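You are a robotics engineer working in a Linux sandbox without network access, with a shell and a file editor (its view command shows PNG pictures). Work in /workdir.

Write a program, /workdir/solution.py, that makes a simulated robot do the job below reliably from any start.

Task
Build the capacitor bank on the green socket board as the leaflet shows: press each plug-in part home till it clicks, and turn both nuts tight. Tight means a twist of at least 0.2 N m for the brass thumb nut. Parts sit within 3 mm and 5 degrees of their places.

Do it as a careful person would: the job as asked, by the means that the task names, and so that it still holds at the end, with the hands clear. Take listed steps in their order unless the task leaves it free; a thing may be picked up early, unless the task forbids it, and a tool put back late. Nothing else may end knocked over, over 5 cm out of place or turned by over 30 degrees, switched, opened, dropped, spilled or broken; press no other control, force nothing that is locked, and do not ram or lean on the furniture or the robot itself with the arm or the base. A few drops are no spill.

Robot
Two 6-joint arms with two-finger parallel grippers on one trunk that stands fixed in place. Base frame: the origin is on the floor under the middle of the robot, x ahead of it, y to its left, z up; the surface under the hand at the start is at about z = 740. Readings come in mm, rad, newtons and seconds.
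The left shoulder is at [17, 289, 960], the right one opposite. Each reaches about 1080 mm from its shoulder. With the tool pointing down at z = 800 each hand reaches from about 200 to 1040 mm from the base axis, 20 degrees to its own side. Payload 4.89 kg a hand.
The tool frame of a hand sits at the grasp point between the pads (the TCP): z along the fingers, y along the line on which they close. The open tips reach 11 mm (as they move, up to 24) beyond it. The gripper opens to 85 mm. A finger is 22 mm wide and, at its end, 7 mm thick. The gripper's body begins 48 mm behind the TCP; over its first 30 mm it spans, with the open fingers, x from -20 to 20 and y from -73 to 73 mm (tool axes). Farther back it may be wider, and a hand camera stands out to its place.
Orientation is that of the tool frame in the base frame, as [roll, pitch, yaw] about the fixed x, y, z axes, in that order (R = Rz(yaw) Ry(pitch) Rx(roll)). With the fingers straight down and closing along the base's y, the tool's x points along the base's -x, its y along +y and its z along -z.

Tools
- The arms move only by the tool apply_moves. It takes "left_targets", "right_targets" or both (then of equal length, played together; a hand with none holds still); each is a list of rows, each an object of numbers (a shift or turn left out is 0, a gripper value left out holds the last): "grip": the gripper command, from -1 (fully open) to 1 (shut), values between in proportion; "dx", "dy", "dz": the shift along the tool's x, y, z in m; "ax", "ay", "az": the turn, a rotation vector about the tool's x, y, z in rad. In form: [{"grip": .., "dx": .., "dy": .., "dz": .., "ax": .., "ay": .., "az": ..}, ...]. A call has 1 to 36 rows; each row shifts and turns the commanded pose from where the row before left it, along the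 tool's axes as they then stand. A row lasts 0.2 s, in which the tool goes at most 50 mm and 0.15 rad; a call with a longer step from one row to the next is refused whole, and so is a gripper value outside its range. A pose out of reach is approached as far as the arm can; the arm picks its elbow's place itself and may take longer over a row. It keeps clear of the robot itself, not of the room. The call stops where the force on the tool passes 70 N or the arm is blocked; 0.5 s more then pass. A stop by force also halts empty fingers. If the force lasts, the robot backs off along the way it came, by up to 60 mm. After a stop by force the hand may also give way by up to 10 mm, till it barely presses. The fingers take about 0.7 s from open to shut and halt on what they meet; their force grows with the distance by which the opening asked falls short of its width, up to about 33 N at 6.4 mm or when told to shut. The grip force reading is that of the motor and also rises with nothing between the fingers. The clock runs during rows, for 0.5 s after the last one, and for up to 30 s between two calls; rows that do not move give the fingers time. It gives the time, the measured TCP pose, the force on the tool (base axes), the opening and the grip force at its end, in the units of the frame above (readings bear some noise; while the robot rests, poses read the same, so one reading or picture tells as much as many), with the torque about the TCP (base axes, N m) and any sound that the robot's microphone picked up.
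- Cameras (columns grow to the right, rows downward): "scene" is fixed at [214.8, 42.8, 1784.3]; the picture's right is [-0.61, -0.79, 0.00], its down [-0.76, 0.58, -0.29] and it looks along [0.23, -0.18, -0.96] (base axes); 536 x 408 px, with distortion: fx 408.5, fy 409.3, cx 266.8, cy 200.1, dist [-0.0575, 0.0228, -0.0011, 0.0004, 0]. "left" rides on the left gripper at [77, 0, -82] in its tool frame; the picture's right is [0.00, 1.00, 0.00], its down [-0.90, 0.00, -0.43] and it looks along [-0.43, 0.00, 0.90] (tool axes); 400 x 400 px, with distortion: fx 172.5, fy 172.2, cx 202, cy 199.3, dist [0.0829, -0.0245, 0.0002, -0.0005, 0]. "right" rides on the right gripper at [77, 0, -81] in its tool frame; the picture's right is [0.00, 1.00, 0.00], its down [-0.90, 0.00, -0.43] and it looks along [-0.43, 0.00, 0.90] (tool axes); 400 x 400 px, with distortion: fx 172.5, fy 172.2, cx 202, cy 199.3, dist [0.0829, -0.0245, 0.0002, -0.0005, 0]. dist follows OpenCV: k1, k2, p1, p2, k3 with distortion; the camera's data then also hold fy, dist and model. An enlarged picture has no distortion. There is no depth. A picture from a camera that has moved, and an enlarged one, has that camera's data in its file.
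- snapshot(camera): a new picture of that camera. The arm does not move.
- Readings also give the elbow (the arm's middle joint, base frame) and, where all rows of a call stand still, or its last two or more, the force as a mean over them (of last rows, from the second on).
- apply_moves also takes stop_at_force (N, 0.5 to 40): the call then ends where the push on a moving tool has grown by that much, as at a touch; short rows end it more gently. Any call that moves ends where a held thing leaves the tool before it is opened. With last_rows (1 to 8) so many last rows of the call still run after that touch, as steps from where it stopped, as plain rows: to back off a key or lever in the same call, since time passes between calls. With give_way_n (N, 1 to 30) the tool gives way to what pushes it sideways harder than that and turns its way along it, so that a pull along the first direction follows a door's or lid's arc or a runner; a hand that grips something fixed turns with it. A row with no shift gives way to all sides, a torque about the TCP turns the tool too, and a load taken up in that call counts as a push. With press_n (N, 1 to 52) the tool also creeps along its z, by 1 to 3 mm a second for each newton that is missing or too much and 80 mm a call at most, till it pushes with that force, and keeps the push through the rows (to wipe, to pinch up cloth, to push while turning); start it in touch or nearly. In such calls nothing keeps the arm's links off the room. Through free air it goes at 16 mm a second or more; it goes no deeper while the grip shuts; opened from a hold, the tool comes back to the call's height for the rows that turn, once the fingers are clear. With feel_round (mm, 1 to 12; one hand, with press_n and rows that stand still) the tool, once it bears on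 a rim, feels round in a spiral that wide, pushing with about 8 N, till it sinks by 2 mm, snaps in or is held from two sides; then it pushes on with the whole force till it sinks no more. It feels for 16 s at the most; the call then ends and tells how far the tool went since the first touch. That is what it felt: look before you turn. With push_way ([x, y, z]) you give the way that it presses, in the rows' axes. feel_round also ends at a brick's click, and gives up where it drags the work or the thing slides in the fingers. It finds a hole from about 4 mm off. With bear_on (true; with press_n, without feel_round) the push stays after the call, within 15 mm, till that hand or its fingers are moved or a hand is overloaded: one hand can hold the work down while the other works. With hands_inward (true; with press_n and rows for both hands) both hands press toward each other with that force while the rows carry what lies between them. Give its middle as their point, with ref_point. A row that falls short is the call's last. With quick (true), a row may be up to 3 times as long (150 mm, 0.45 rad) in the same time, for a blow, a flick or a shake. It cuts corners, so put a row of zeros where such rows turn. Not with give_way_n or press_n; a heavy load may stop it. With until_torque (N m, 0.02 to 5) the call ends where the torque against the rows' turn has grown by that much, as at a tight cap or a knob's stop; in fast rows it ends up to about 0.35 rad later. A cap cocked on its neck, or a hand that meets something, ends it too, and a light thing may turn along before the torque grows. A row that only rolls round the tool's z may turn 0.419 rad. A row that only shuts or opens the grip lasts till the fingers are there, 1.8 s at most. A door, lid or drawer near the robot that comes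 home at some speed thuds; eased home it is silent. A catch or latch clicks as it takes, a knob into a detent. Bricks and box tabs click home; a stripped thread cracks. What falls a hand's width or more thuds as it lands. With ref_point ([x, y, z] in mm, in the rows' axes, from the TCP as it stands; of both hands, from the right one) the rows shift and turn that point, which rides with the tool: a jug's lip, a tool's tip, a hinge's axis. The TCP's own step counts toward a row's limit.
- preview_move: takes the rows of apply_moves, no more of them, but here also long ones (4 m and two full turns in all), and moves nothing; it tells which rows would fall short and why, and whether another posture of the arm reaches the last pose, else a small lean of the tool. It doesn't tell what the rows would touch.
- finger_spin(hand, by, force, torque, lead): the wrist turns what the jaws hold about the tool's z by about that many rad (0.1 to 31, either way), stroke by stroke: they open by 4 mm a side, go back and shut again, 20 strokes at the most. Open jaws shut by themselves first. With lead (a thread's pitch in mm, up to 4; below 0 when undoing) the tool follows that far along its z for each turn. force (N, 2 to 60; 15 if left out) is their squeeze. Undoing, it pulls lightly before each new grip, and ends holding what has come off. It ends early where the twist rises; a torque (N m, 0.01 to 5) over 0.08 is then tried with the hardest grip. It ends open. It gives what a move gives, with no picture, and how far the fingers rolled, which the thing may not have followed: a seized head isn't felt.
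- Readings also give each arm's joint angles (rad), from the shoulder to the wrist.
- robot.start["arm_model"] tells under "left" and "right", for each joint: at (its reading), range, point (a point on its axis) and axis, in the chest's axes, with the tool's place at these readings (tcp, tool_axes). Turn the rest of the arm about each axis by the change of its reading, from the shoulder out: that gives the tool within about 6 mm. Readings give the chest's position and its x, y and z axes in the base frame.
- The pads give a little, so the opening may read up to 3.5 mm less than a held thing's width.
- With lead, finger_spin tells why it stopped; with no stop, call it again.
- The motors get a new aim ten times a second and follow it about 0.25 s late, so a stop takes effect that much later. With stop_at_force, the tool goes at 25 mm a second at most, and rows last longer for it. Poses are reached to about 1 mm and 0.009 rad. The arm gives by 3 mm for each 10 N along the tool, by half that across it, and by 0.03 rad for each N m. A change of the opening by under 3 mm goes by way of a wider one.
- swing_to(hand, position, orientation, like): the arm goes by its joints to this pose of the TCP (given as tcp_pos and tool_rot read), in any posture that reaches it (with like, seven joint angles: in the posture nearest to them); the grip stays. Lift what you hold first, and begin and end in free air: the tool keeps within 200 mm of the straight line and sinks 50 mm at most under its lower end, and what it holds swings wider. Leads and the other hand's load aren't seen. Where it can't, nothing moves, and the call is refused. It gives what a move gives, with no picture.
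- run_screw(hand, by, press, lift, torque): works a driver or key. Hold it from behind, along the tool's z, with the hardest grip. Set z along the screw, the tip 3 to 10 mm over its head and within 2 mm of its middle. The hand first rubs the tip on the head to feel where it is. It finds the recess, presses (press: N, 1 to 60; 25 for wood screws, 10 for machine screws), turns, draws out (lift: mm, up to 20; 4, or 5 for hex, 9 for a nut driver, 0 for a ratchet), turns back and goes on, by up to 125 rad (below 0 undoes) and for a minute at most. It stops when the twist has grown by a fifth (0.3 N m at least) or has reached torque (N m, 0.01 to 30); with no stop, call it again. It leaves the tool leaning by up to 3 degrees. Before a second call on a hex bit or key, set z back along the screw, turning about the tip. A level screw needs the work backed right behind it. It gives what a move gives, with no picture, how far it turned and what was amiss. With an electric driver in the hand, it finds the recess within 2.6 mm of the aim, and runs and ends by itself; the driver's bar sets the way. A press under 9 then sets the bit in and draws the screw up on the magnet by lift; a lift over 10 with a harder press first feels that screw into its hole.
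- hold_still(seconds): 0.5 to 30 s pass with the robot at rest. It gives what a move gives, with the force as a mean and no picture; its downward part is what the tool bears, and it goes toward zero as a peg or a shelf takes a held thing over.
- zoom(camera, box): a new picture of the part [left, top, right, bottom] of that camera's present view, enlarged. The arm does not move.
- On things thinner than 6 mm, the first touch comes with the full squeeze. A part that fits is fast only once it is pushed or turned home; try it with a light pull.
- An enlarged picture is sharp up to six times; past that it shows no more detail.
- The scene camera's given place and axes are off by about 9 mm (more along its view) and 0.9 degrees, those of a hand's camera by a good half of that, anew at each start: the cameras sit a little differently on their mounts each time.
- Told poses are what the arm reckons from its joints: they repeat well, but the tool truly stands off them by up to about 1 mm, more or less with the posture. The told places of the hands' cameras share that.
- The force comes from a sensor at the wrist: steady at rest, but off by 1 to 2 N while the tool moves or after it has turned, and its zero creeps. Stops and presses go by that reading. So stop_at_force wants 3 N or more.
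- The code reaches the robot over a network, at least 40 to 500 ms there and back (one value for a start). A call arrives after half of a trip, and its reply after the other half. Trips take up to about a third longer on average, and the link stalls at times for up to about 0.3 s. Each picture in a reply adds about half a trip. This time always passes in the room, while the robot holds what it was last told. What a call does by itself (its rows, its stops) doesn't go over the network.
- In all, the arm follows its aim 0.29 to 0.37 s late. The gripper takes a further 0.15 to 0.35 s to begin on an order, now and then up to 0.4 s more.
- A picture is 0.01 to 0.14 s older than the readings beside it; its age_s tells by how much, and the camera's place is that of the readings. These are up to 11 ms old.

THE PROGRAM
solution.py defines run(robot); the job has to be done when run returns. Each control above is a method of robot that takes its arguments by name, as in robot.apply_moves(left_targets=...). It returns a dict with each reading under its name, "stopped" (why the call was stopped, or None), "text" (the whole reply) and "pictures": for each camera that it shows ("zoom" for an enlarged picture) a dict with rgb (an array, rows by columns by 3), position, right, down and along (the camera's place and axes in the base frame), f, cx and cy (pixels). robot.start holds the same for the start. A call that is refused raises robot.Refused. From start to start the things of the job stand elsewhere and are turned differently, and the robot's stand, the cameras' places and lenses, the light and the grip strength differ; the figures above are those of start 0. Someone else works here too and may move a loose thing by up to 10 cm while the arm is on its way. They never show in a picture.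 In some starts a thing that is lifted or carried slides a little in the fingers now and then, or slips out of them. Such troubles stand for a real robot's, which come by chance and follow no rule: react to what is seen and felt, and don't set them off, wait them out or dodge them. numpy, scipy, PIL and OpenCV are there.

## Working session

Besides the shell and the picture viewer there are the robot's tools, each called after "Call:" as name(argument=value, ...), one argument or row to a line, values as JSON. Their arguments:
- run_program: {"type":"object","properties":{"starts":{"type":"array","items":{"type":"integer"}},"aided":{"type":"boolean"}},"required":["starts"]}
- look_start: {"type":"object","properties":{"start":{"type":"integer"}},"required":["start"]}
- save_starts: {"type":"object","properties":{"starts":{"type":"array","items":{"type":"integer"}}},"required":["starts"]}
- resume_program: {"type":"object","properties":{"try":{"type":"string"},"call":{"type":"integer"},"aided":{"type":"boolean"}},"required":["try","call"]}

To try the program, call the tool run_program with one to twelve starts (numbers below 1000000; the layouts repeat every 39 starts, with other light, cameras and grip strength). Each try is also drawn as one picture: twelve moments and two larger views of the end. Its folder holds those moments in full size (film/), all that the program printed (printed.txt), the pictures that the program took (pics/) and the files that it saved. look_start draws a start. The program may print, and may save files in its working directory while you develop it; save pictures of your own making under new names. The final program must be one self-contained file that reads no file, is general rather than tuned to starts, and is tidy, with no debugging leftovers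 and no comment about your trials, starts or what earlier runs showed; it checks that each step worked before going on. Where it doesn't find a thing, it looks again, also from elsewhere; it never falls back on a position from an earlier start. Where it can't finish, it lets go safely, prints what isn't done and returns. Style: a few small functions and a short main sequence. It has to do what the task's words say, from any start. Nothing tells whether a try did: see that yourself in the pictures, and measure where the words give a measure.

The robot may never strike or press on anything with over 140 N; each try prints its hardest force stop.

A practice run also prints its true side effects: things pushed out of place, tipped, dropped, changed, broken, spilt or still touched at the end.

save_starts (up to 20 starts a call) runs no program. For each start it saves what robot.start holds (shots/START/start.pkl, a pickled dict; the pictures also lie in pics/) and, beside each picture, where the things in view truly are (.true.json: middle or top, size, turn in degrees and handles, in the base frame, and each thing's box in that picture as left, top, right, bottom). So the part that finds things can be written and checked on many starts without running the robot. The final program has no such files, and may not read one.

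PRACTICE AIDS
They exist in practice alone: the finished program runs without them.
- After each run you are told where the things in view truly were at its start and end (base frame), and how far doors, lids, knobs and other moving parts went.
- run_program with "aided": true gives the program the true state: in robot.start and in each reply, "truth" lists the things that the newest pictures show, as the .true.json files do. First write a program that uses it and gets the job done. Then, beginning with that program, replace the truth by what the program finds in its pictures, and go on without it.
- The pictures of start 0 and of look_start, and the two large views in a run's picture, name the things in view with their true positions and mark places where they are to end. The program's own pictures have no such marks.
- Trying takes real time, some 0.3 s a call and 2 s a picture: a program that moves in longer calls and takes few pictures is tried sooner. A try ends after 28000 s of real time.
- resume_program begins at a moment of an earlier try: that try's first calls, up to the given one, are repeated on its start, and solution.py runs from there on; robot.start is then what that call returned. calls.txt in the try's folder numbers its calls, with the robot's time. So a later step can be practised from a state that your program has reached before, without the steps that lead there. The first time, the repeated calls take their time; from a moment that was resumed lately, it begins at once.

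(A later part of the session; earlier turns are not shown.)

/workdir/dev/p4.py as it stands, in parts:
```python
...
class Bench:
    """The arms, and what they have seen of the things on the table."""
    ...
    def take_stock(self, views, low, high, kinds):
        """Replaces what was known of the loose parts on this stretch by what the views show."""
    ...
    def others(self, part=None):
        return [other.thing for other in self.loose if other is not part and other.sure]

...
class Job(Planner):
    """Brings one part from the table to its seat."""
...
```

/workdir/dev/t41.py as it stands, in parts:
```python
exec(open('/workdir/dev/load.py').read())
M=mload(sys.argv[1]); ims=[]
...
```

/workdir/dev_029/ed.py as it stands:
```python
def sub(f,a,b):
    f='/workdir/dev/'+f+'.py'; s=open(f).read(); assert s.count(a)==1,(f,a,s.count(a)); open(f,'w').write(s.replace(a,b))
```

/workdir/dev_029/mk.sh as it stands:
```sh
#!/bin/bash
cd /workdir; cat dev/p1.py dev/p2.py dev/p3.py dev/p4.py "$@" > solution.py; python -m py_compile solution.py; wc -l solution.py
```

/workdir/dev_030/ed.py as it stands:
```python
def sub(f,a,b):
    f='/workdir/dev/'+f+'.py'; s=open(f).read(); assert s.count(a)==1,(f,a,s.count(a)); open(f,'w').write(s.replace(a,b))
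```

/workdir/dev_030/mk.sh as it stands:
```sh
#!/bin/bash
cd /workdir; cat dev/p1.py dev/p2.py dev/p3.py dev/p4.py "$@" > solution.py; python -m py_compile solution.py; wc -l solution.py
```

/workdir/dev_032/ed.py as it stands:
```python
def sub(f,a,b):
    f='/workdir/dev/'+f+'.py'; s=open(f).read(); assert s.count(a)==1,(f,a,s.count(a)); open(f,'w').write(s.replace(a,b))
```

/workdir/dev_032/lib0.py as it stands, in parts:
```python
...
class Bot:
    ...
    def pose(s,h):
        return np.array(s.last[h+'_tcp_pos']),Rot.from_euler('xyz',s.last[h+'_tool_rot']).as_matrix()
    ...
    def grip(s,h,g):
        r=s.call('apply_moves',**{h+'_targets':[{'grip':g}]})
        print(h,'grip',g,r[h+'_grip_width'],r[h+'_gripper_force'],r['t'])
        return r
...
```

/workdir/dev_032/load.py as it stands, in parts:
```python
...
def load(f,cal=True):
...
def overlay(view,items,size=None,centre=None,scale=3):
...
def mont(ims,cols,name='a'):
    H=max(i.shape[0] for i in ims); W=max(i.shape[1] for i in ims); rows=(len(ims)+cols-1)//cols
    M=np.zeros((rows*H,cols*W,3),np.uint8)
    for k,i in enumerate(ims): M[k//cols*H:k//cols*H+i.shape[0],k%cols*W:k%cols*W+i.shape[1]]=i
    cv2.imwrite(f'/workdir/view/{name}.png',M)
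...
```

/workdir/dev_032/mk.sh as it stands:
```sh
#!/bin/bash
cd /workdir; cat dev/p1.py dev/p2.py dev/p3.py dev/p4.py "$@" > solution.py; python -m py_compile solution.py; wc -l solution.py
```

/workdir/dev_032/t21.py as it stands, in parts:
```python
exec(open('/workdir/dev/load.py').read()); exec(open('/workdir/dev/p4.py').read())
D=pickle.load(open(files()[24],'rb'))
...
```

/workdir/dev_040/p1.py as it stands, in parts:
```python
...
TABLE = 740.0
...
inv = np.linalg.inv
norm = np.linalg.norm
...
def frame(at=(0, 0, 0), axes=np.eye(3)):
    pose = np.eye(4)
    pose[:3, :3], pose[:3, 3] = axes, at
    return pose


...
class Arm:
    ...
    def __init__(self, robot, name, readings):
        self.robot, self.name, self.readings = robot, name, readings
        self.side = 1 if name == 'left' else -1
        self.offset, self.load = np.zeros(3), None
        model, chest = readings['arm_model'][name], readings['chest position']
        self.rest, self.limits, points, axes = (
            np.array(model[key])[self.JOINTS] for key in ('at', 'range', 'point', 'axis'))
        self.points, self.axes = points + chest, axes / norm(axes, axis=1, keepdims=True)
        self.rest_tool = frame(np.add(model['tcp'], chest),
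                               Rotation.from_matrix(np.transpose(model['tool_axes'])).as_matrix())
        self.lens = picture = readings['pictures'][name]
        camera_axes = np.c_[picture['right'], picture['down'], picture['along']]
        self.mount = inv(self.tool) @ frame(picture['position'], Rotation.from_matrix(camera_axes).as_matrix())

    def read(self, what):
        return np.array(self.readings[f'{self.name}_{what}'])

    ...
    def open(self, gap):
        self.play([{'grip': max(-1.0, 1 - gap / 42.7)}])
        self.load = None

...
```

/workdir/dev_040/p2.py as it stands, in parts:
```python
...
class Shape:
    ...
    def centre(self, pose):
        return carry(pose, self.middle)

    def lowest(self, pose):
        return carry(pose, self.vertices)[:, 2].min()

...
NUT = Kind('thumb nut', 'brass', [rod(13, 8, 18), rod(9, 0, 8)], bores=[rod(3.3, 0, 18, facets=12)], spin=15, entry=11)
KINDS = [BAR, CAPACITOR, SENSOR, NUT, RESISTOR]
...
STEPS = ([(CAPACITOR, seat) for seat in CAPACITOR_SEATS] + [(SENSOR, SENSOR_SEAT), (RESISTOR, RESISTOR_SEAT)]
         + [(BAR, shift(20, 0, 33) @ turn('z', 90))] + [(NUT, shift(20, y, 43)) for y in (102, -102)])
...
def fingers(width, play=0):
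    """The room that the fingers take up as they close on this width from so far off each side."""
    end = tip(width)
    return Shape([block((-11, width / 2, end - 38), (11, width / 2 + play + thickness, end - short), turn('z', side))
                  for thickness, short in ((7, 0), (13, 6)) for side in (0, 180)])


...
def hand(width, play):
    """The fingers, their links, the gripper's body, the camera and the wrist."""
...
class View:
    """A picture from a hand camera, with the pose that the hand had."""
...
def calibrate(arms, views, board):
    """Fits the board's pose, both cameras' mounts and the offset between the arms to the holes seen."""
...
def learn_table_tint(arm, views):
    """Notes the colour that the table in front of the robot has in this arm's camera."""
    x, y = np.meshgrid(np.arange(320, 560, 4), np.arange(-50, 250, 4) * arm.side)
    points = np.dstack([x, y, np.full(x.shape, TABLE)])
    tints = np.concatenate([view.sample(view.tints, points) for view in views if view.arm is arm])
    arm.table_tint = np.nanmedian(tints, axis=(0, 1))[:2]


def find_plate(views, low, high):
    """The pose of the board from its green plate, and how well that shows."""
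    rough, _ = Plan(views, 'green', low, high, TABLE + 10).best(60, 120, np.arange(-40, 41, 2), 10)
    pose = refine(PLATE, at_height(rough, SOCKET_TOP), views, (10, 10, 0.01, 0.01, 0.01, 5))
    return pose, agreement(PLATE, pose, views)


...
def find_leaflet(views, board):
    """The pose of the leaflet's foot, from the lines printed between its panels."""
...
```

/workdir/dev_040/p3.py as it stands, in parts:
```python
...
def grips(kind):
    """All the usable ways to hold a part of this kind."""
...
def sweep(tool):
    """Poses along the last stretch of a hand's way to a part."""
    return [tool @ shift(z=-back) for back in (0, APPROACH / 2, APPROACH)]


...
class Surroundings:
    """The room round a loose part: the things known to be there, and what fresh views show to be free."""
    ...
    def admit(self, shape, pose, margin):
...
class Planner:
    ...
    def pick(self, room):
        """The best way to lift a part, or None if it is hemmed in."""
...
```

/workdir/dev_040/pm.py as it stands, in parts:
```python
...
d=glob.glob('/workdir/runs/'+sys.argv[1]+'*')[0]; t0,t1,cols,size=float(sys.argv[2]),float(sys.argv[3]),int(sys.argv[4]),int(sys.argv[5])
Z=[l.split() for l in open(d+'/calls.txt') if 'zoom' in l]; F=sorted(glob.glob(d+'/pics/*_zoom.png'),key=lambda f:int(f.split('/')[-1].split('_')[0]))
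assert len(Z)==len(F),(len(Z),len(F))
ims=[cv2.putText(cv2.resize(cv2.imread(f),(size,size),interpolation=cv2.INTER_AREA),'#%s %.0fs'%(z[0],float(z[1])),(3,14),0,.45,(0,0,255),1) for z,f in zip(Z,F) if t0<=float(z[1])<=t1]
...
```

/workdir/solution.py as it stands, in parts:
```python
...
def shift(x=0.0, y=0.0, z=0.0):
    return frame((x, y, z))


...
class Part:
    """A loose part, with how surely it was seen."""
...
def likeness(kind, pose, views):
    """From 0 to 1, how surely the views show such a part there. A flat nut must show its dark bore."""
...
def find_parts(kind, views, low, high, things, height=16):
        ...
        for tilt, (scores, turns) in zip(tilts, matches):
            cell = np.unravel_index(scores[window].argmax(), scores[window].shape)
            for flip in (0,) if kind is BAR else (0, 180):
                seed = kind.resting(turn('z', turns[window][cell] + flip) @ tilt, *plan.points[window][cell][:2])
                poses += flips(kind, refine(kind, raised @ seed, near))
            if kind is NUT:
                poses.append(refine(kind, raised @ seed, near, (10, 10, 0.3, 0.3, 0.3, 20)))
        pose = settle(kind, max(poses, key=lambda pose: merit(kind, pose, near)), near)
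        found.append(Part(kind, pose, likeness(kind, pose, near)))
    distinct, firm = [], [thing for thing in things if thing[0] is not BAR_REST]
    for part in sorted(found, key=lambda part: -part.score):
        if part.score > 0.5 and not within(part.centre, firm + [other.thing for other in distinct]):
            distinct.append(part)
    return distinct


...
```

```bash
cd /workdir; cat > dev/replay.py <<'EOF'
# replay(run, start): a Bench calibrated from the stored pictures of a clean try, and its views by call number
exec(open('/workdir/dev/load.py').read()); exec(compile(open('/workdir/dev/p4.py').read(),'p4','exec'))
import json
def replay(run,start):
    d=glob.glob('/workdir/runs/%s_start%d'%(run,start))[0]
    class R: pass
    R.start=pickle.load(open('/workdir/shots/%d/start.pkl'%start,'rb')); b=Bench(R)
    nominal=[a.mount.copy() for a in b.arms]
    def view(n,side=None):
        j=json.load(open('%s/pics/%03d_zoom.json'%(d,n))); j['rgb']=cv2.imread('%s/pics/%03d_zoom.png'%(d,n))[:,:,::-1]
        cam=frame(j['position'],Rotation.from_matrix(np.c_[j['right'],j['down'],j['along']]).as_matrix())
        v=View(b.arms[side],j); v.told=cam@inv(nominal[side]); return v
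    Z=[int(l.split()[0]) for l in open(d+'/calls.txt') if 'zoom' in l]
    b.views=[view(n,s) for n,s in zip(Z[:8],(0,0,1,1,0,0,1,1))]
    for a in b.arms: learn_table_tint(a,b.views)
    rough=find_plate(b.views,(300,-400),(900,400))[0]
    b.board=calibrate(b.arms,[view(n,i//5) for i,n in enumerate(Z[8:18])],rough)
    b.leaflet=find_leaflet(b.views,b.board)
    return b,view,Z
EOF
cat > dev/t42.py <<'EOF'
exec(open('/workdir/dev/replay.py').read())
b,view,Z=replay('040',49224); print(b.board[:3,3],b.leaflet[:3,3]); b.built=list(STEPS[:10]); job=Job(b,*STEPS[10]); ims=[]
for (n1,n2),c in (((543,545),None),((574,576),None),((598,600),None),((631,633),None),((681,683),None),((706,708),None)):
    V=[view(n1,1),view(n2,1)]; cam=V[0].camera; ray=cam[:3,:3]@np.r_[(200-np.array(V[0].centre))/V[0].focus,1]; p=cam[:3,3]+ray*(TABLE+12-cam[2,3])/ray[2]
    b.loose=[]; b.take_stock(V,p[:2]-80,p[:2]+80,KINDS[1:])
    print(n1,p.round(),[(q.centre.round(1),round(q.score,2),round(q.pose[2,2],2)) for q in b.loose])
    for q in b.loose:
        if q.sure and norm(q.centre-p)<55:
            room=Surroundings(q,b.fixed+b.others(q),V); pk=job.pick(room); print('   pick',pk and (pk.cost,pk.arm.name,pk.grip.width,pk.play))
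            opts=[g for g in grips(NUT) if (q.pose@g.pose)[2,2]<-.75 and fingers(g.width,4).lowest(q.pose@g.pose)>TABLE+2]
            print('   options',len(opts),'admitted',sum(all(room.admit(hand(g.width,3.5),ps,1.2) for ps in sweep(q.pose@g.pose)) for g in opts))
            for v,f in zip(V,room.floors): ims+=[cv2.resize(overlay(v,[(NUT,q.pose)],100,q.centre),(250,250)),cv2.resize(cv2.applyColorMap(((f-TABLE)*3).astype(np.uint8),cv2.COLORMAP_JET),(250,250))]
mont(ims,4)
EOF
sleep 20; ls shots/49224 && python dev/t42.py
```

```text
pics
start.pklTraceback (most recent call last):
  File "/workdir/dev/t42.py", line 2, in <module>
    b,view,Z=replay('040',49224); print(b.board[:3,3],b.leaflet[:3,3]); b.built=list(STEPS[:10]); job=Job(b,*STEPS[10]); ims=[]
             ~~~~~~^^^^^^^^^^^^^
  File "<string>", line 14, in replay
  File "<string>", line 10, in view
FileNotFoundError: [Errno 2] No such file or directory: '/workdir/runs/040_start49224/pics/007_zoom.json'
```

```bash
cd /workdir; python - <<'EOF'
s=open('dev/replay.py').read()
s=s.replace("""        j=json.load(open('%s/pics/%03d_zoom.json'%(d,n))); j['rgb']=cv2.imread('%s/pics/%03d_zoom.png'%(d,n))[:,:,::-1]
""","""        f=F[Z.index(n)]; j=json.load(open(f[:-3]+'json')); j['rgb']=cv2.imread(f)[:,:,::-1]
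""").replace("""    b.views=[""","""    F=sorted(glob.glob(d+'/pics/*_zoom.png'),key=lambda f:int(f.split('/')[-1].split('_')[0]))
    b.views=[""")
open('dev/replay.py','w').write(s)
EOF
python dev/t42.py
```

```text
[650.13  30.74 761.39] [819.13   5.74 740.  ]
543 [ 725. -259.  752.] [(array([ 715.6, -257.5,  748. ]), np.float64(0.88), np.float64(-1.0))]
   pick None
   options 0 admitted 0
574 [ 690. -269.  752.] [(array([ 679. , -271.9,  747.9]), np.float64(0.84), np.float64(-1.0))]
   pick None
   options 0 admitted 0
598 [ 721. -245.  752.] [(array([ 708.3, -247.1,  749.1]), np.float64(0.82), np.float64(-1.0))]
631 [ 719. -247.  752.] [(array([ 708.3, -246.9,  747.1]), np.float64(0.88), np.float64(-1.0))]
   pick None
   options 0 admitted 0
681 [ 726. -207.  752.] [(array([ 714.9, -208.5,  748.5]), np.float64(0.85), np.float64(-1.0))]
   pick (np.float64(9.579273928603728), 'right', 26, 7)
   options 24 admitted 6
706 [ 745. -174.  752.] [(array([ 735.3, -177.2,  749.3]), np.float64(0.84), np.float64(-1.0))]
   pick (np.float64(9.62797087803182), 'right', 26, 7)
   options 24 admitted 8
```

```bash
cd /workdir; cat > /tmp/e.py <<'EOF'
exec(open('/workdir/dev/ed.py').read())
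sub('p2', '''        found.append(Part(kind, pose, likeness(kind, pose, near)))
''', '''        sunk = max(0, TABLE - kind.lowest(pose))
        found.append(Part(kind, shift(z=sunk) @ pose, likeness(kind, pose, near)))
''')
EOF
python /tmp/e.py; python dev/t42.py; dev/mk.sh; awk 'length>120{print FILENAME": "FNR}' solution.py; cp solution.py dev/final_041.py; mkdir -p dev_041; cp dev/p?.py dev_041/; python -c "
print([39*k+l for k,l in zip(range(1600,2400,37),(36,37,38,0,1,7,12,13,14,24,25,26))])"
```

```text
[650.13  30.74 761.39] [819.13   5.74 740.  ]
543 [ 725. -259.  752.] [(array([ 715.6, -257.5,  749. ]), np.float64(0.88), np.float64(-1.0))]
   pick (np.float64(9.602284909917586), 'right', 26, 7)
   options 24 admitted 18
574 [ 690. -269.  752.] [(array([ 679. , -271.9,  749. ]), np.float64(0.84), np.float64(-1.0))]
   pick (np.float64(9.62762376033055), 'right', 26, 7)
   options 24 admitted 8
598 [ 721. -245.  752.] [(array([ 708.3, -247.1,  749.1]), np.float64(0.82), np.float64(-1.0))]
631 [ 719. -247.  752.] [(array([ 708.3, -246.9,  749. ]), np.float64(0.88), np.float64(-1.0))]
   pick (np.float64(9.578581327649363), 'right', 26, 7)
   options 24 admitted 16
681 [ 726. -207.  752.] [(array([ 714.9, -208.5,  749. ]), np.float64(0.85), np.float64(-1.0))]
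   pick (np.float64(9.579273928603728), 'right', 26, 7)
   options 24 admitted 10
706 [ 745. -174.  752.] [(array([ 735.3, -177.2,  749.3]), np.float64(0.84), np.float64(-1.0))]
   pick (np.float64(9.62797087803182), 'right', 26, 7)
   options 24 admitted 8
1542 solution.py
[62436, 63880, 65324, 66729, 68173, 69622, 71070, 72514, 73958, 75411, 76855, 78299]
```

Call:
run_program(
  starts=[62436,63880,65324,66729,68173,69622,71070,72514,73958,75411,76855,78299],
)

```text
start 62436: the program ran to its end; ended at 1353 s after 454 calls; force stops 0; side effects: none; picture: runs/042_start62436/film.png
truly, at the start (base frame, mm): red clamp bar middle [543.0, -23.0, 755.0], turned -89.0 degrees; yellow tank capacitor middle [749.0, -48.0, 750.0], turned -101.0 degrees; yellow tank capacitor middle [487.0, -89.0, 750.0], turned 126.0 degrees; yellow tank capacitor middle [631.0, 147.0, 754.0], turned -2.0 degrees; yellow tank capacitor middle [455.0, 52.0, 750.0], turned -93.0 degrees; yellow tank capacitor middle [747.0, 68.0, 750.0], turned -99.0 degrees; yellow tank capacitor middle [792.0, 205.0, 750.0], turned 175.0 degrees; blue current sensor middle [428.0, 6.0, 748.0], turned -56.0 degrees; white bleeder resistor middle [627.0, -255.0, 753.0], turned -111.0 degrees; brass thumb nut middle [714.0, -372.0, 749.0], turned 159.0 degrees; brass thumb nut middle [538.0, -222.0, 749.0], turned -108.0 degrees; antistatic pad middle [586.0, 210.0, 747.0], turned -96.0 degrees; antistatic pad middle [702.0, 208.0, 747.0], turned -90.0 degrees; antistatic pad middle [702.0, -246.0, 747.0], turned -90.0 degrees; bar rest middle [544.0, -23.0, 745.0], turned -89.0 degrees; socket board middle [650.0, -20.0, 778.0], turned -90.0 degrees
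truly, at the end (base frame, mm): red clamp bar middle [668.0, -19.0, 800.0], turned -88.0 degrees; yellow tank capacitor middle [667.0, -6.0, 774.0], turned -88.0 degrees; yellow tank capacitor middle [669.0, -62.0, 774.0], turned -88.0 degrees; yellow tank capacitor middle [667.0, 22.0, 775.0], turned 92.0 degrees; yellow tank capacitor middle [670.0, -90.0, 774.0], turned -88.0 degrees; yellow tank capacitor middle [666.0, 50.0, 774.0], turned -88.0 degrees; yellow tank capacitor middle [668.0, -34.0, 774.0], turned 92.0 degrees; blue current sensor middle [608.0, 30.0, 776.0], turned -88.0 degrees; white bleeder resistor middle [612.0, -74.0, 767.0], turned -88.0 degrees; brass thumb nut middle [664.0, 82.0, 814.0], turned 137.0 degrees; brass thumb nut middle [671.0, -122.0, 814.0], turned -129.0 degrees; yellow patch lead middle [576.0, -464.0, 743.0]; orange patch lead middle [576.0, -582.0, 743.0]; antistatic pad middle [586.0, 210.0, 747.0], turned -96.0 degrees; yellow patch plug middle [690.0, -431.0, 747.0], turned -90.0 degrees; yellow patch plug middle [690.0, -497.0, 747.0], turned -90.0 degrees
Setback: the capacitor needs a better grip.
The capacitor bank is built.

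start 63880: the program ran to its end; ended at 1183 s after 439 calls; force stops 0; side effects: none; picture: runs/042_start63880/film.png
truly, at the start (base frame, mm): red clamp bar middle [532.0, -42.0, 755.0], turned -94.0 degrees; yellow tank capacitor middle [422.0, 113.0, 750.0], turned 173.0 degrees; yellow tank capacitor middle [460.0, -151.0, 750.0], turned 113.0 degrees; yellow tank capacitor middle [496.0, 202.0, 750.0], turned 43.0 degrees; yellow tank capacitor middle [763.0, 224.0, 750.0], turned 141.0 degrees; yellow tank capacitor middle [745.0, 35.0, 750.0], turned 63.0 degrees; yellow tank capacitor middle [652.0, 153.0, 750.0], turned -24.0 degrees; blue current sensor middle [501.0, -264.0, 748.0], turned -87.0 degrees; white bleeder resistor middle [586.0, -230.0, 753.0], turned 51.0 degrees; brass thumb nut middle [757.0, -351.0, 749.0], turned 71.0 degrees; brass thumb nut middle [444.0, -237.0, 749.0], turned -81.0 degrees; antistatic pad middle [588.0, 159.0, 747.0], turned -93.0 degrees; antistatic pad middle [705.0, 158.0, 747.0], turned -89.0 degrees; antistatic pad middle [702.0, -296.0, 747.0], turned -90.0 degrees; socket board middle [650.0, -70.0, 778.0], turned -90.0 degrees; bar rest middle [532.0, -42.0, 745.0], turned -94.0 degrees
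truly, at the end (base frame, mm): red clamp bar middle [669.0, -71.0, 800.0], turned -90.0 degrees; yellow tank capacitor middle [669.0, -28.0, 774.0], turned -90.0 degrees; yellow tank capacitor middle [670.0, -140.0, 774.0], turned -90.0 degrees; yellow tank capacitor middle [669.0, -56.0, 774.0], turned -90.0 degrees; yellow tank capacitor middle [669.0, 0.0, 774.0], turned 90.0 degrees; yellow tank capacitor middle [669.0, -84.0, 774.0], turned 90.0 degrees; yellow tank capacitor middle [670.0, -112.0, 775.0], turned 90.0 degrees; blue current sensor middle [611.0, -18.0, 776.0], turned 90.0 degrees; white bleeder resistor middle [611.0, -122.0, 767.0], turned 90.0 degrees; brass thumb nut middle [669.0, 32.0, 814.0], turned 47.0 degrees; brass thumb nut middle [670.0, -172.0, 814.0], turned -105.0 degrees; yellow patch lead middle [576.0, -514.0, 743.0]; yellow patch plug middle [690.0, -481.0, 747.0], turned -90.0 degrees; orange patch lead middle [576.0, -632.0, 743.0]; antistatic pad middle [702.0, -296.0, 747.0], turned -90.0 degrees; antistatic pad middle [588.0, 159.0, 747.0], turned -93.0 degrees
The capacitor bank is built.

start 65324: the program ran to its end; ended at 1558 s after 566 calls; force stops 0; side effects: none; picture: runs/042_start65324/film.png
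truly, at the start (base frame, mm): red clamp bar middle [536.0, 56.0, 755.0], turned -82.0 degrees; yellow tank capacitor middle [453.0, 35.0, 750.0], turned 93.0 degrees; yellow tank capacitor middle [775.0, 75.0, 750.0], turned 121.0 degrees; yellow tank capacitor middle [392.0, 208.0, 750.0], turned -6.0 degrees; yellow tank capacitor middle [802.0, 228.0, 750.0], turned -4.0 degrees; yellow tank capacitor middle [481.0, 284.0, 750.0], turned -51.0 degrees; yellow tank capacitor middle [789.0, -99.0, 750.0], turned 136.0 degrees; blue current sensor middle [591.0, -333.0, 748.0], turned 96.0 degrees; white bleeder resistor middle [485.0, -136.0, 753.0], turned -84.0 degrees; brass thumb nut middle [509.0, -198.0, 749.0], turned -65.0 degrees; brass thumb nut middle [594.0, -208.0, 749.0], turned -49.0 degrees; antistatic pad middle [702.0, -196.0, 747.0], turned -90.0 degrees; yellow patch plug middle [690.0, -381.0, 747.0], turned -90.0 degrees; yellow patch lead middle [576.0, -414.0, 743.0]; antistatic pad middle [595.0, 258.0, 747.0], turned -90.0 degrees; yellow patch plug middle [690.0, -447.0, 747.0], turned -90.0 degrees
truly, at the end (base frame, mm): red clamp bar middle [669.0, 29.0, 800.0], turned -89.0 degrees; yellow tank capacitor middle [668.0, 43.0, 774.0], turned 91.0 degrees; yellow tank capacitor middle [669.0, -13.0, 774.0], turned -89.0 degrees; yellow tank capacitor middle [668.0, 99.0, 774.0], turned -89.0 degrees; yellow tank capacitor middle [668.0, 71.0, 774.0], turned -89.0 degrees; yellow tank capacitor middle [669.0, 15.0, 774.0], turned 91.0 degrees; yellow tank capacitor middle [669.0, -41.0, 774.0], turned -89.0 degrees; blue current sensor middle [610.0, 81.0, 776.0], turned -90.0 degrees; white bleeder resistor middle [611.0,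 -23.0, 767.0], turned -89.0 degrees; brass thumb nut middle [667.0, 131.0, 814.0], turned -70.0 degrees; brass thumb nut middle [669.0, -73.0, 814.0], turned -98.0 degrees; yellow patch lead middle [576.0, -414.0, 743.0]; orange patch lead middle [576.0, -532.0, 743.0]; antistatic pad middle [595.0, 258.0, 747.0], turned -90.0 degrees; yellow patch plug middle [690.0, -381.0, 747.0], turned -90.0 degrees; yellow patch plug middle [690.0, -447.0, 747.0], turned -90.0 degrees
Setback: the capacitor has slipped.
Setback: the left hand did not get through (stopped in row 1 (left hand): the held thing left the tool; the commanded pose is now the measured one).
Setback: the thumb nut has slipped.
The capacitor bank is built.

start 66729: the program ran to its end; ended at 1479 s after 485 calls; force stops 0; side effects: none; picture: runs/042_start66729/film.png
truly, at the start (base frame, mm): red clamp bar middle [540.0, -152.0, 755.0], turned -91.0 degrees; yellow tank capacitor middle [657.0, 75.0, 755.0], turned 179.0 degrees; yellow tank capacitor middle [435.0, -42.0, 750.0], turned 115.0 degrees; yellow tank capacitor middle [412.0, 13.0, 750.0], turned 52.0 degrees; yellow tank capacitor middle [487.0, 130.0, 750.0], turned -15.0 degrees; yellow tank capacitor middle [758.0, 137.0, 750.0], turned 178.0 degrees; yellow tank capacitor middle [438.0, 60.0, 750.0], turned 144.0 degrees; blue current sensor middle [784.0, -473.0, 748.0], turned 18.0 degrees; white bleeder resistor middle [512.0, -413.0, 753.0], turned 88.0 degrees; brass thumb nut middle [569.0, -385.0, 749.0], turned -6.0 degrees; brass thumb nut middle [459.0, -152.0, 749.0], turned -72.0 degrees; antistatic pad middle [702.0, -346.0, 747.0], turned -90.0 degrees; small parts carton middle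 [875.0, -408.0, 785.0], turned -90.0 degrees; yellow patch plug middle [690.0, -531.0, 747.0], turned -90.0 degrees; small parts carton middle [875.0, -492.0, 785.0], turned -88.0 degrees; small parts carton middle [875.0, -408.0, 755.0], turned -88.0 degrees
truly, at the end (base frame, mm): red clamp bar middle [669.0, -121.0, 800.0], turned -90.0 degrees; yellow tank capacitor middle [669.0, -106.0, 775.0], turned 90.0 degrees; yellow tank capacitor middle [669.0, -134.0, 774.0], turned -90.0 degrees; yellow tank capacitor middle [669.0, -162.0, 774.0], turned 90.0 degrees; yellow tank capacitor middle [670.0, -78.0, 774.0], turned 90.0 degrees; yellow tank capacitor middle [669.0, -50.0, 774.0], turned -90.0 degrees; yellow tank capacitor middle [669.0, -190.0, 774.0], turned -90.0 degrees; blue current sensor middle [611.0, -68.0, 776.0], turned 90.0 degrees; white bleeder resistor middle [611.0, -172.0, 767.0], turned 90.0 degrees; brass thumb nut middle [669.0, -18.0, 814.0], turned -38.0 degrees; brass thumb nut middle [669.0, -222.0, 814.0], turned -84.0 degrees; yellow patch lead middle [576.0, -564.0, 743.0]; antistatic pad middle [702.0, -346.0, 747.0], turned -90.0 degrees; bar rest middle [540.0, -152.0, 745.0], turned -91.0 degrees; yellow patch plug middle [690.0, -531.0, 747.0], turned -90.0 degrees; yellow patch plug middle [690.0, -597.0, 747.0], turned -90.0 degrees
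Setback: a sensor was hemmed in and had to be drawn clear.
Setback: the sensor needs a better grip.
The capacitor bank is built.

start 68173: the program ran to its end; ended at 1254 s after 434 calls; force stops 0; side effects: none; picture: runs/042_start68173/film.png
truly, at the start (base frame, mm): red clamp bar middle [483.0, -78.0, 755.0], turned -81.0 degrees; yellow tank capacitor middle [363.0, 156.0, 750.0], turned 124.0 degrees; yellow tank capacitor middle [440.0, 64.0, 750.0], turned -93.0 degrees; yellow tank capacitor middle [354.0, 87.0, 750.0], turned -23.0 degrees; yellow tank capacitor middle [317.0, 199.0, 750.0], turned -72.0 degrees; yellow tank capacitor middle [732.0, 295.0, 750.0], turned -46.0 degrees; yellow tank capacitor middle [707.0, 142.0, 750.0], turned 165.0 degrees; blue current sensor middle [704.0, 13.0, 748.0], turned -177.0 degrees; white bleeder resistor middle [566.0, -261.0, 753.0], turned 141.0 degrees; brass thumb nut middle [782.0, -192.0, 749.0], turned -73.0 degrees; brass thumb nut middle [762.0, -260.0, 749.0], turned 77.0 degrees; antistatic pad middle [545.0, 208.0, 747.0], turned -90.0 degrees; antistatic pad middle [652.0, -246.0, 747.0], turned -90.0 degrees; antistatic pad middle [648.0, 210.0, 747.0], turned -94.0 degrees; socket board middle [600.0, -20.0, 778.0], turned -90.0 degrees; yellow patch plug middle [640.0, -431.0, 747.0], turned -90.0 degrees
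truly, at the end (base frame, mm): red clamp bar middle [619.0, -21.0, 800.0], turned -90.0 degrees; yellow tank capacitor middle [619.0, -62.0, 774.0], turned -90.0 degrees; yellow tank capacitor middle [619.0, -90.0, 774.0], turned -90.0 degrees; yellow tank capacitor middle [620.0, -34.0, 774.0], turned -90.0 degrees; yellow tank capacitor middle [620.0, -6.0, 774.0], turned 90.0 degrees; yellow tank capacitor middle [620.0, 50.0, 774.0], turned 90.0 degrees; yellow tank capacitor middle [620.0, 22.0, 774.0], turned 90.0 degrees; blue current sensor middle [562.0, 32.0, 776.0], turned 90.0 degrees; white bleeder resistor middle [561.0, -72.0, 767.0], turned 90.0 degrees; brass thumb nut middle [620.0, 82.0, 814.0], turned -20.0 degrees; brass thumb nut middle [619.0, -122.0, 814.0], turned 53.0 degrees; yellow patch lead middle [526.0, -464.0, 743.0]; yellow patch plug middle [640.0, -431.0, 747.0], turned -90.0 degrees; orange patch lead middle [526.0, -582.0, 743.0]; antistatic pad middle [545.0, 208.0, 747.0], turned -90.0 degrees; yellow patch plug middle [640.0, -497.0, 747.0], turned -90.0 degrees
The capacitor bank is built.

start 69622: the program ran to its end; ended at 1430 s after 476 calls; force stops 0; side effects: none; picture: runs/042_start69622/film.png
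truly, at the start (base frame, mm): red clamp bar middle [591.0, 71.0, 755.0], turned -91.0 degrees; yellow tank capacitor middle [489.0, 134.0, 750.0], turned 146.0 degrees; yellow tank capacitor middle [445.0, 73.0, 750.0], turned 157.0 degrees; yellow tank capacitor middle [833.0, 271.0, 750.0], turned 0.0 degrees; yellow tank capacitor middle [833.0, 318.0, 750.0], turned -178.0 degrees; yellow tank capacitor middle [724.0, 355.0, 767.0], turned -45.0 degrees; yellow tank capacitor middle [827.0, 179.0, 750.0], turned -175.0 degrees; blue current sensor middle [834.0, -79.0, 748.0], turned -140.0 degrees; white bleeder resistor middle [660.0, -105.0, 753.0], turned 112.0 degrees; brass thumb nut middle [825.0, -131.0, 749.0], turned 6.0 degrees; brass thumb nut middle [744.0, -286.0, 749.0], turned 103.0 degrees; yellow patch lead middle [626.0, -364.0, 743.0]; antistatic pad middle [645.0, 308.0, 747.0], turned -90.0 degrees; yellow patch plug middle [740.0, -331.0, 747.0], turned -90.0 degrees; antistatic pad middle [747.0, 316.0, 747.0], turned -91.0 degrees; yellow patch plug middle [740.0, -397.0, 747.0], turned -90.0 degrees
truly, at the end (base frame, mm): red clamp bar middle [719.0, 81.0, 800.0], turned -90.0 degrees; yellow tank capacitor middle [719.0, 94.0, 774.0], turned 90.0 degrees; yellow tank capacitor middle [719.0, 122.0, 774.0], turned 90.0 degrees; yellow tank capacitor middle [720.0, 38.0, 775.0], turned 90.0 degrees; yellow tank capacitor middle [719.0, 10.0, 774.0], turned 90.0 degrees; yellow tank capacitor middle [719.0, 150.0, 775.0], turned -90.0 degrees; yellow tank capacitor middle [719.0, 66.0, 774.0], turned -90.0 degrees; blue current sensor middle [661.0, 132.0, 776.0], turned -90.0 degrees; white bleeder resistor middle [661.0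, 28.0, 767.0], turned 90.0 degrees; brass thumb nut middle [719.0, 182.0, 814.0], turned -39.0 degrees; brass thumb nut middle [719.0, -22.0, 814.0], turned 79.0 degrees; yellow patch lead middle [626.0, -364.0, 743.0]; orange patch lead middle [626.0, -482.0, 743.0]; antistatic pad middle [645.0, 308.0, 747.0], turned -90.0 degrees; yellow patch plug middle [740.0, -397.0, 747.0], turned -90.0 degrees; orange patch plug middle [740.0, -449.0, 747.0], turned -90.0 degrees
Setback: the capacitor is no longer where it was.
The capacitor bank is built.

start 71070: the program ran to its end; ended at 1243 s after 466 calls; force stops 0; side effects: none; picture: runs/042_start71070/film.png
truly, at the start (base frame, mm): red clamp bar middle [517.0, -78.0, 755.0], turned -98.0 degrees; yellow tank capacitor middle [394.0, 128.0, 750.0], turned 128.0 degrees; yellow tank capacitor middle [512.0, 212.0, 750.0], turned 33.0 degrees; yellow tank capacitor middle [647.0, 88.0, 750.0], turned -79.0 degrees; yellow tank capacitor middle [773.0, -99.0, 750.0], turned -8.0 degrees; yellow tank capacitor middle [773.0, 89.0, 750.0], turned 59.0 degrees; yellow tank capacitor middle [744.0, 231.0, 750.0], turned -179.0 degrees; blue current sensor middle [633.0, -297.0, 748.0], turned -123.0 degrees; white bleeder resistor middle [534.0, -251.0, 753.0], turned -140.0 degrees; brass thumb nut middle [430.0, -129.0, 749.0], turned -8.0 degrees; brass thumb nut middle [767.0, -167.0, 749.0], turned 78.0 degrees; bar rest middle [517.0, -78.0, 745.0], turned -98.0 degrees; antistatic pad middle [702.0, -296.0, 747.0], turned -90.0 degrees; socket board middle [650.0, -70.0, 778.0], turned -90.0 degrees; antistatic pad middle [697.0, 158.0, 747.0], turned -86.0 degrees; antistatic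 pad middle [595.0, 158.0, 747.0], turned -90.0 degrees
truly, at the end (base frame, mm): red clamp bar middle [668.0, -71.0, 800.0], turned -90.0 degrees; yellow tank capacitor middle [669.0, -84.0, 774.0], turned -90.0 degrees; yellow tank capacitor middle [669.0, -56.0, 774.0], turned -90.0 degrees; yellow tank capacitor middle [669.0, -140.0, 774.0], turned -90.0 degrees; yellow tank capacitor middle [668.0, -28.0, 774.0], turned 90.0 degrees; yellow tank capacitor middle [668.0, -112.0, 774.0], turned -90.0 degrees; yellow tank capacitor middle [669.0, 0.0, 774.0], turned 90.0 degrees; blue current sensor middle [610.0, -18.0, 776.0], turned -90.0 degrees; white bleeder resistor middle [611.0, -122.0, 767.0], turned -90.0 degrees; brass thumb nut middle [669.0, -172.0, 814.0], turned -31.0 degrees; brass thumb nut middle [668.0, 32.0, 814.0], turned 54.0 degrees; yellow patch lead middle [576.0, -514.0, 743.0]; yellow patch plug middle [690.0, -481.0, 747.0], turned -90.0 degrees; orange patch lead middle [576.0, -632.0, 743.0]; antistatic pad middle [702.0, -296.0, 747.0], turned -90.0 degrees; antistatic pad middle [595.0, 158.0, 747.0], turned -90.0 degrees
Setback: the capacitor needs a better grip.
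The capacitor bank is built.

start 72514: the program ran to its end; ended at 1509 s after 474 calls; force stops 0; side effects: none; picture: runs/042_start72514/film.png
truly, at the start (base frame, mm): red clamp bar middle [431.0, 53.0, 755.0], turned -69.0 degrees; yellow tank capacitor middle [444.0, 246.0, 750.0], turned 33.0 degrees; yellow tank capacitor middle [545.0, 258.0, 767.0], turned -90.0 degrees; yellow tank capacitor middle [601.0, 346.0, 750.0], turned 165.0 degrees; yellow tank capacitor middle [716.0, 267.0, 750.0], turned 162.0 degrees; yellow tank capacitor middle [445.0, 300.0, 750.0], turned -81.0 degrees; yellow tank capacitor middle [731.0, 353.0, 750.0], turned -146.0 degrees; blue current sensor middle [573.0, -283.0, 748.0], turned 142.0 degrees; white bleeder resistor middle [808.0, -189.0, 753.0], turned -180.0 degrees; brass thumb nut middle [498.0, -142.0, 749.0], turned 52.0 degrees; brass thumb nut middle [419.0, -202.0, 749.0], turned 51.0 degrees; antistatic pad middle [652.0, -196.0, 747.0], turned -90.0 degrees; antistatic pad middle [545.0, 258.0, 747.0], turned -90.0 degrees; small parts carton middle [825.0, -258.0, 785.0], turned -90.0 degrees; antistatic pad middle [651.0, 258.0, 747.0], turned -91.0 degrees; small parts carton middle [825.0, -258.0, 755.0], turned -88.0 degrees
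truly, at the end (base frame, mm): red clamp bar middle [617.0, 29.0, 800.0], turned -90.0 degrees; yellow tank capacitor middle [618.0, -40.0, 774.0], turned 90.0 degrees; yellow tank capacitor middle [618.0, 100.0, 774.0], turned -90.0 degrees; yellow tank capacitor middle [618.0, 72.0, 774.0], turned -90.0 degrees; yellow tank capacitor middle [618.0, 16.0, 774.0], turned 90.0 degrees; yellow tank capacitor middle [618.0, -12.0, 774.0], turned 90.0 degrees; yellow tank capacitor middle [618.0, 44.0, 774.0], turned -90.0 degrees; blue current sensor middle [560.0, 82.0, 776.0], turned 90.0 degrees; white bleeder resistor middle [560.0, -22.0, 768.0], turned 90.0 degrees; brass thumb nut middle [618.0, -72.0, 814.0], turned 42.0 degrees; brass thumb nut middle [618.0, 132.0, 814.0], turned 23.0 degrees; yellow patch lead middle [526.0, -414.0, 743.0]; orange patch lead middle [526.0, -532.0, 743.0]; antistatic pad middle [545.0, 258.0, 747.0], turned -90.0 degrees; yellow patch plug middle [640.0, -381.0, 747.0], turned -90.0 degrees; yellow patch plug middle [640.0, -447.0, 747.0], turned -90.0 degrees
Setback: the capacitor is no longer where it was.
The capacitor bank is built.

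start 73958: the program ran to its end; ended at 1171 s after 445 calls; force stops 0; side effects: none; picture: runs/042_start73958/film.png
truly, at the start (base frame, mm): red clamp bar middle [538.0, -58.0, 755.0], turned -93.0 degrees; yellow tank capacitor middle [375.0, 55.0, 750.0], turned -112.0 degrees; yellow tank capacitor middle [590.0, 159.0, 767.0], turned -92.0 degrees; yellow tank capacitor middle [456.0, 108.0, 750.0], turned -158.0 degrees; yellow tank capacitor middle [754.0, -48.0, 750.0], turned -88.0 degrees; yellow tank capacitor middle [634.0, 145.0, 755.0], turned -2.0 degrees; yellow tank capacitor middle [671.0, 225.0, 750.0], turned -12.0 degrees; blue current sensor middle [615.0, -422.0, 748.0], turned -180.0 degrees; white bleeder resistor middle [539.0, -230.0, 753.0], turned -68.0 degrees; brass thumb nut middle [594.0, -246.0, 749.0], turned -52.0 degrees; brass thumb nut middle [768.0, -175.0, 749.0], turned -27.0 degrees; antistatic pad middle [702.0, -296.0, 747.0], turned -90.0 degrees; yellow patch plug middle [691.0, -481.0, 747.0], turned -90.0 degrees; yellow patch lead middle [576.0, -514.0, 743.0]; antistatic pad middle [591.0, 159.0, 747.0], turned -91.0 degrees; small parts carton middle [875.0, -358.0, 785.0], turned -90.0 degrees
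truly, at the end (base frame, mm): red clamp bar middle [669.0, -71.0, 800.0], turned -90.0 degrees; yellow tank capacitor middle [670.0, -56.0, 774.0], turned -90.0 degrees; yellow tank capacitor middle [670.0, -112.0, 774.0], turned -90.0 degrees; yellow tank capacitor middle [669.0, 0.0, 774.0], turned -90.0 degrees; yellow tank capacitor middle [669.0, -28.0, 774.0], turned -90.0 degrees; yellow tank capacitor middle [670.0, -140.0, 774.0], turned -90.0 degrees; yellow tank capacitor middle [670.0, -84.0, 774.0], turned -90.0 degrees; blue current sensor middle [611.0, -18.0, 776.0], turned 90.0 degrees; white bleeder resistor middle [612.0, -122.0, 767.0], turned -90.0 degrees; brass thumb nut middle [670.0, -172.0, 814.0], turned -61.0 degrees; brass thumb nut middle [669.0, 32.0, 814.0], turned -36.0 degrees; yellow patch lead middle [576.0, -514.0, 743.0]; yellow patch plug middle [691.0, -481.0, 747.0], turned -90.0 degrees; orange patch lead middle [577.0, -632.0, 743.0]; antistatic pad middle [702.0, -296.0, 747.0], turned -90.0 degrees; antistatic pad middle [590.0, 159.0, 747.0], turned -91.0 degrees
Setback: the capacitor needs a better grip.
The capacitor bank is built.

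start 75411: the program ran to its end; ended at 1378 s after 463 calls; force stops 0; side effects: none; picture: runs/042_start75411/film.png
truly, at the start (base frame, mm): red clamp bar middle [593.0, 5.0, 755.0], turned -87.0 degrees; yellow tank capacitor middle [679.0, 256.0, 763.0], turned 95.0 degrees; yellow tank capacitor middle [686.0, 183.0, 755.0], turned -48.0 degrees; yellow tank capacitor middle [883.0, 303.0, 750.0], turned -47.0 degrees; yellow tank capacitor middle [497.0, 224.0, 750.0], turned -76.0 degrees; yellow tank capacitor middle [787.0, 237.0, 755.0], turned 178.0 degrees; yellow tank capacitor middle [445.0, 312.0, 750.0], turned -5.0 degrees; blue current sensor middle [546.0, -176.0, 748.0], turned 23.0 degrees; white bleeder resistor middle [518.0, -19.0, 753.0], turned -65.0 degrees; brass thumb nut middle [798.0, 151.0, 749.0], turned 78.0 degrees; brass thumb nut middle [639.0, -156.0, 749.0], turned -164.0 degrees; antistatic pad middle [630.0, 258.0, 747.0], turned -80.0 degrees; antistatic pad middle [739.0, 261.0, 747.0], turned -93.0 degrees; bar rest middle [593.0, 5.0, 745.0], turned -87.0 degrees; antistatic pad middle [752.0, -196.0, 747.0], turned -90.0 degrees; socket board middle [700.0, 30.0, 778.0], turned -90.0 degrees
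truly, at the end (base frame, mm): red clamp bar middle [718.0, 30.0, 800.0], turned -90.0 degrees; yellow tank capacitor middle [719.0, -41.0, 774.0], turned 90.0 degrees; yellow tank capacitor middle [719.0, -13.0, 774.0], turned 90.0 degrees; yellow tank capacitor middle [719.0, 15.0, 774.0], turned 90.0 degrees; yellow tank capacitor middle [719.0, 43.0, 774.0], turned -90.0 degrees; yellow tank capacitor middle [719.0, 71.0, 775.0], turned -90.0 degrees; yellow tank capacitor middle [720.0, 99.0, 774.0], turned 90.0 degrees; blue current sensor middle [661.0, 82.0, 776.0], turned 90.0 degrees; white bleeder resistor middle [661.0, -22.0, 767.0], turned -90.0 degrees; brass thumb nut middle [720.0, 131.0, 814.0], turned 15.0 degrees; brass thumb nut middle [718.0, -73.0, 814.0], turned 158.0 degrees; yellow patch lead middle [626.0, -414.0, 743.0]; orange patch lead middle [626.0, -532.0, 743.0]; antistatic pad middle [630.0, 258.0, 747.0], turned -80.0 degrees; yellow patch plug middle [740.0, -381.0, 747.0], turned -90.0 degrees; yellow patch plug middle [740.0, -447.0, 747.0], turned -90.0 degrees
Setback: the capacitor needs a better grip.
The capacitor bank is built.

start 76855: the program ran to its end; ended at 1413 s after 513 calls; force stops 0; side effects: none; picture: runs/042_start76855/film.png
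truly, at the start (base frame, mm): red clamp bar middle [496.0, -53.0, 755.0], turned -90.0 degrees; yellow tank capacitor middle [416.0, 35.0, 750.0], turned -27.0 degrees; yellow tank capacitor middle [420.0, 101.0, 750.0], turned -127.0 degrees; yellow tank capacitor middle [396.0, 238.0, 750.0], turned 152.0 degrees; yellow tank capacitor middle [809.0, 246.0, 750.0], turned 168.0 degrees; yellow tank capacitor middle [704.0, 175.0, 750.0], turned 85.0 degrees; yellow tank capacitor middle [589.0, 151.0, 750.0], turned -112.0 degrees; blue current sensor middle [700.0, 76.0, 748.0], turned -121.0 degrees; white bleeder resistor middle [524.0, -258.0, 753.0], turned 122.0 degrees; brass thumb nut middle [380.0, -23.0, 749.0], turned -150.0 degrees; brass thumb nut middle [709.0, -112.0, 749.0], turned -99.0 degrees; antistatic pad middle [652.0, -246.0, 747.0], turned -90.0 degrees; small parts carton middle [825.0, -308.0, 785.0], turned -90.0 degrees; yellow patch plug middle [641.0, -431.0, 747.0], turned -90.0 degrees; small parts carton middle [825.0, -392.0, 785.0], turned -88.0 degrees; small parts carton middle [825.0, -308.0, 755.0], turned -88.0 degrees
truly, at the end (base frame, mm): red clamp bar middle [618.0, -19.0, 800.0], turned -90.0 degrees; yellow tank capacitor middle [618.0, -62.0, 774.0], turned 90.0 degrees; yellow tank capacitor middle [618.0, -90.0, 774.0], turned -90.0 degrees; yellow tank capacitor middle [619.0, 50.0, 774.0], turned -90.0 degrees; yellow tank capacitor middle [619.0, 22.0, 774.0], turned 90.0 degrees; yellow tank capacitor middle [618.0, -34.0, 774.0], turned -90.0 degrees; yellow tank capacitor middle [619.0, -6.0, 774.0], turned 90.0 degrees; blue current sensor middle [561.0, 32.0, 776.0], turned -90.0 degrees; white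 bleeder resistor middle [560.0, -72.0, 767.0], turned 90.0 degrees; brass thumb nut middle [619.0, 82.0, 814.0], turned -172.0 degrees; brass thumb nut middle [618.0, -122.0, 814.0], turned -134.0 degrees; yellow patch lead middle [526.0, -464.0, 743.0]; yellow patch plug middle [641.0, -431.0, 747.0], turned -90.0 degrees; orange patch lead middle [527.0, -582.0, 743.0]; antistatic pad middle [540.0, 209.0, 747.0], turned -93.0 degrees; yellow patch plug middle [641.0, -497.0, 747.0], turned -90.0 degrees
Setback: the capacitor has slipped.
Setback: the capacitor has slipped.
The capacitor bank is built.

start 78299: the program ran to its end; ended at 1312 s after 426 calls; force stops 0; side effects: none; picture: runs/042_start78299/film.png
truly, at the start (base frame, mm): red clamp bar middle [538.0, 50.0, 755.0], turned -96.0 degrees; yellow tank capacitor middle [418.0, 227.0, 750.0], turned -150.0 degrees; yellow tank capacitor middle [476.0, 3.0, 750.0], turned -58.0 degrees; yellow tank capacitor middle [748.0, 40.0, 750.0], turned 67.0 degrees; yellow tank capacitor middle [702.0, 331.0, 767.0], turned -88.0 degrees; yellow tank capacitor middle [762.0, 108.0, 750.0], turned -66.0 degrees; yellow tank capacitor middle [422.0, 139.0, 750.0], turned -111.0 degrees; blue current sensor middle [537.0, -109.0, 748.0], turned -130.0 degrees; white bleeder resistor middle [411.0, -60.0, 753.0], turned -148.0 degrees; brass thumb nut middle [525.0, -175.0, 749.0], turned 126.0 degrees; brass thumb nut middle [768.0, -302.0, 749.0], turned -97.0 degrees; yellow patch plug middle [691.0, -381.0, 747.0], turned -90.0 degrees; antistatic pad middle [702.0, -196.0, 747.0], turned -90.0 degrees; small parts carton middle [875.0, -342.0, 785.0], turned -88.0 degrees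; small parts carton middle [875.0, -258.0, 785.0], turned -90.0 degrees; yellow patch plug middle [691.0, -447.0, 747.0], turned -90.0 degrees
truly, at the end (base frame, mm): red clamp bar middle [668.0, 29.0, 800.0], turned -90.0 degrees; yellow tank capacitor middle [668.0, 99.0, 774.0], turned 90.0 degrees; yellow tank capacitor middle [668.0, -41.0, 774.0], turned 90.0 degrees; yellow tank capacitor middle [668.0, 15.0, 774.0], turned -90.0 degrees; yellow tank capacitor middle [668.0, 43.0, 774.0], turned -90.0 degrees; yellow tank capacitor middle [668.0, -13.0, 774.0], turned -90.0 degrees; yellow tank capacitor middle [668.0, 71.0, 774.0], turned -90.0 degrees; blue current sensor middle [610.0, 81.0, 776.0], turned 90.0 degrees; white bleeder resistor middle [610.0, -23.0, 767.0], turned -90.0 degrees; brass thumb nut middle [668.0, -73.0, 814.0], turned 88.0 degrees; brass thumb nut middle [668.0, 131.0, 814.0], turned -103.0 degrees; yellow patch lead middle [576.0, -414.0, 743.0]; orange patch lead middle [576.0, -532.0, 743.0]; antistatic pad middle [595.0, 258.0, 747.0], turned -90.0 degrees; yellow patch plug middle [691.0, -381.0, 747.0], turned -90.0 degrees; yellow patch plug middle [691.0, -447.0, 747.0], turned -90.0 degrees
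The capacitor bank is built.
```

```bash
cd /workdir; cmp solution.py dev/final_041.py && cmp solution.py runs/042_start72514/solution.py && echo "final file = the one tried"; grep -n "open(\|pickle\|truth\|print(" solution.py | grep -v "arm.open\|def open\|taker.open\|leaving.open"; grep -n "#" solution.py | grep -v -- "-----" | cut -c1-170; grep -ho "white bleeder resistor middle \[[^]]*\]" -r runs/042_start72514/*.txt | head; python - <<'EOF'
exec(open('/workdir/dev/load.py').read())
d='/workdir/runs/042_start72514'
import json
Z=[l.split() for l in open(d+'/calls.txt') if 'zoom' in l]; F=sorted(glob.glob(d+'/pics/*_zoom.png'),key=lambda f:int(f.split('/')[-1].split('_')[0]))
seat=np.array([560,-22,771.]); out=[]
for z,f in zip(Z,F):
    j=json.load(open(f[:-3]+'json')); v=seat-j['position']; u=j['f']*(v@j['right'])/(v@j['along'])+j['cx']; w=j['f']*(v@j['down'])/(v@j['along'])+j['cy']
    if float(z[1])>700 and v@j['along']>0 and 60<u<340 and 60<w<340 and (v@j['along'])/j['f']<0.5: out.append((z[0],z[1],f))
print([(a,b) for a,b,_ in out])
mont([cv2.putText(cv2.imread(f),b+' s',(5,20),0,.6,(0,0,255),2) for a,b,f in out[:6]],3)
EOF
```

```text
final file = the one tried
1528:            print(f'Setback: {trouble}.')
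1542:    print('Not fitted: ' + ', '.join(left) if left else 'The capacitor bank is built.')
234:        droop = 2.5 * max(0, self.load.off_centre - 20) if self.load else 0   # a bar held near one end may sag
275:        self.edges = np.array(rows) @ place[:3, :3].T   # point, direction and the two faces' normals
388:# The board's frame sits in its middle at the height of the sockets' tops, y along the capacitors' row.
404:# Room that the hands keep out of: the leaflet with what is behind it, and (in the board's frame) chart and wall.
446:COLOURS = {   # from how much redder and yellower than the table a pixel is, and how much brighter
494:            shining = self.glare * (colour in ('brass', 'warm'))   # metal may mirror a lamp
587:    weights = weights * (weights.sum() / 3 + 5) / (np.bincount(groups, weights)[groups] + 5)   # short edges count too
672:    upright = pose[2, 2] * (-0.04 if kind is NUT else 0.02)   # a nut on its head passes for an upright one
928:    if kind is BAR:   # a fallen bar may lean on something, and be free only near an end
1002:                             key=lambda grip: grip.cost)   # a nut is turned over by way of a grip on its faces
1072:        if kind is BAR:   # sideways, where it may push its light rest a little, or else endways off the board
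1214:            if kind is BAR and not any(part.sure for part in found):   # it may lie on top of the capacitors
1283:        for _ in range(3):   # a touch far above the table is no reason to let go
1448:        for torque in [0.3] * 4 + [0.25] * 3 + [0.22] * 4 + [0.21] * 4:   # weak fingers slip at the higher twists
[]Traceback (most recent call last):
  File "<stdin>", line 10, in <module>
  File "<string>", line 35, in mont
ValueError: max() iterable argument is empty
```

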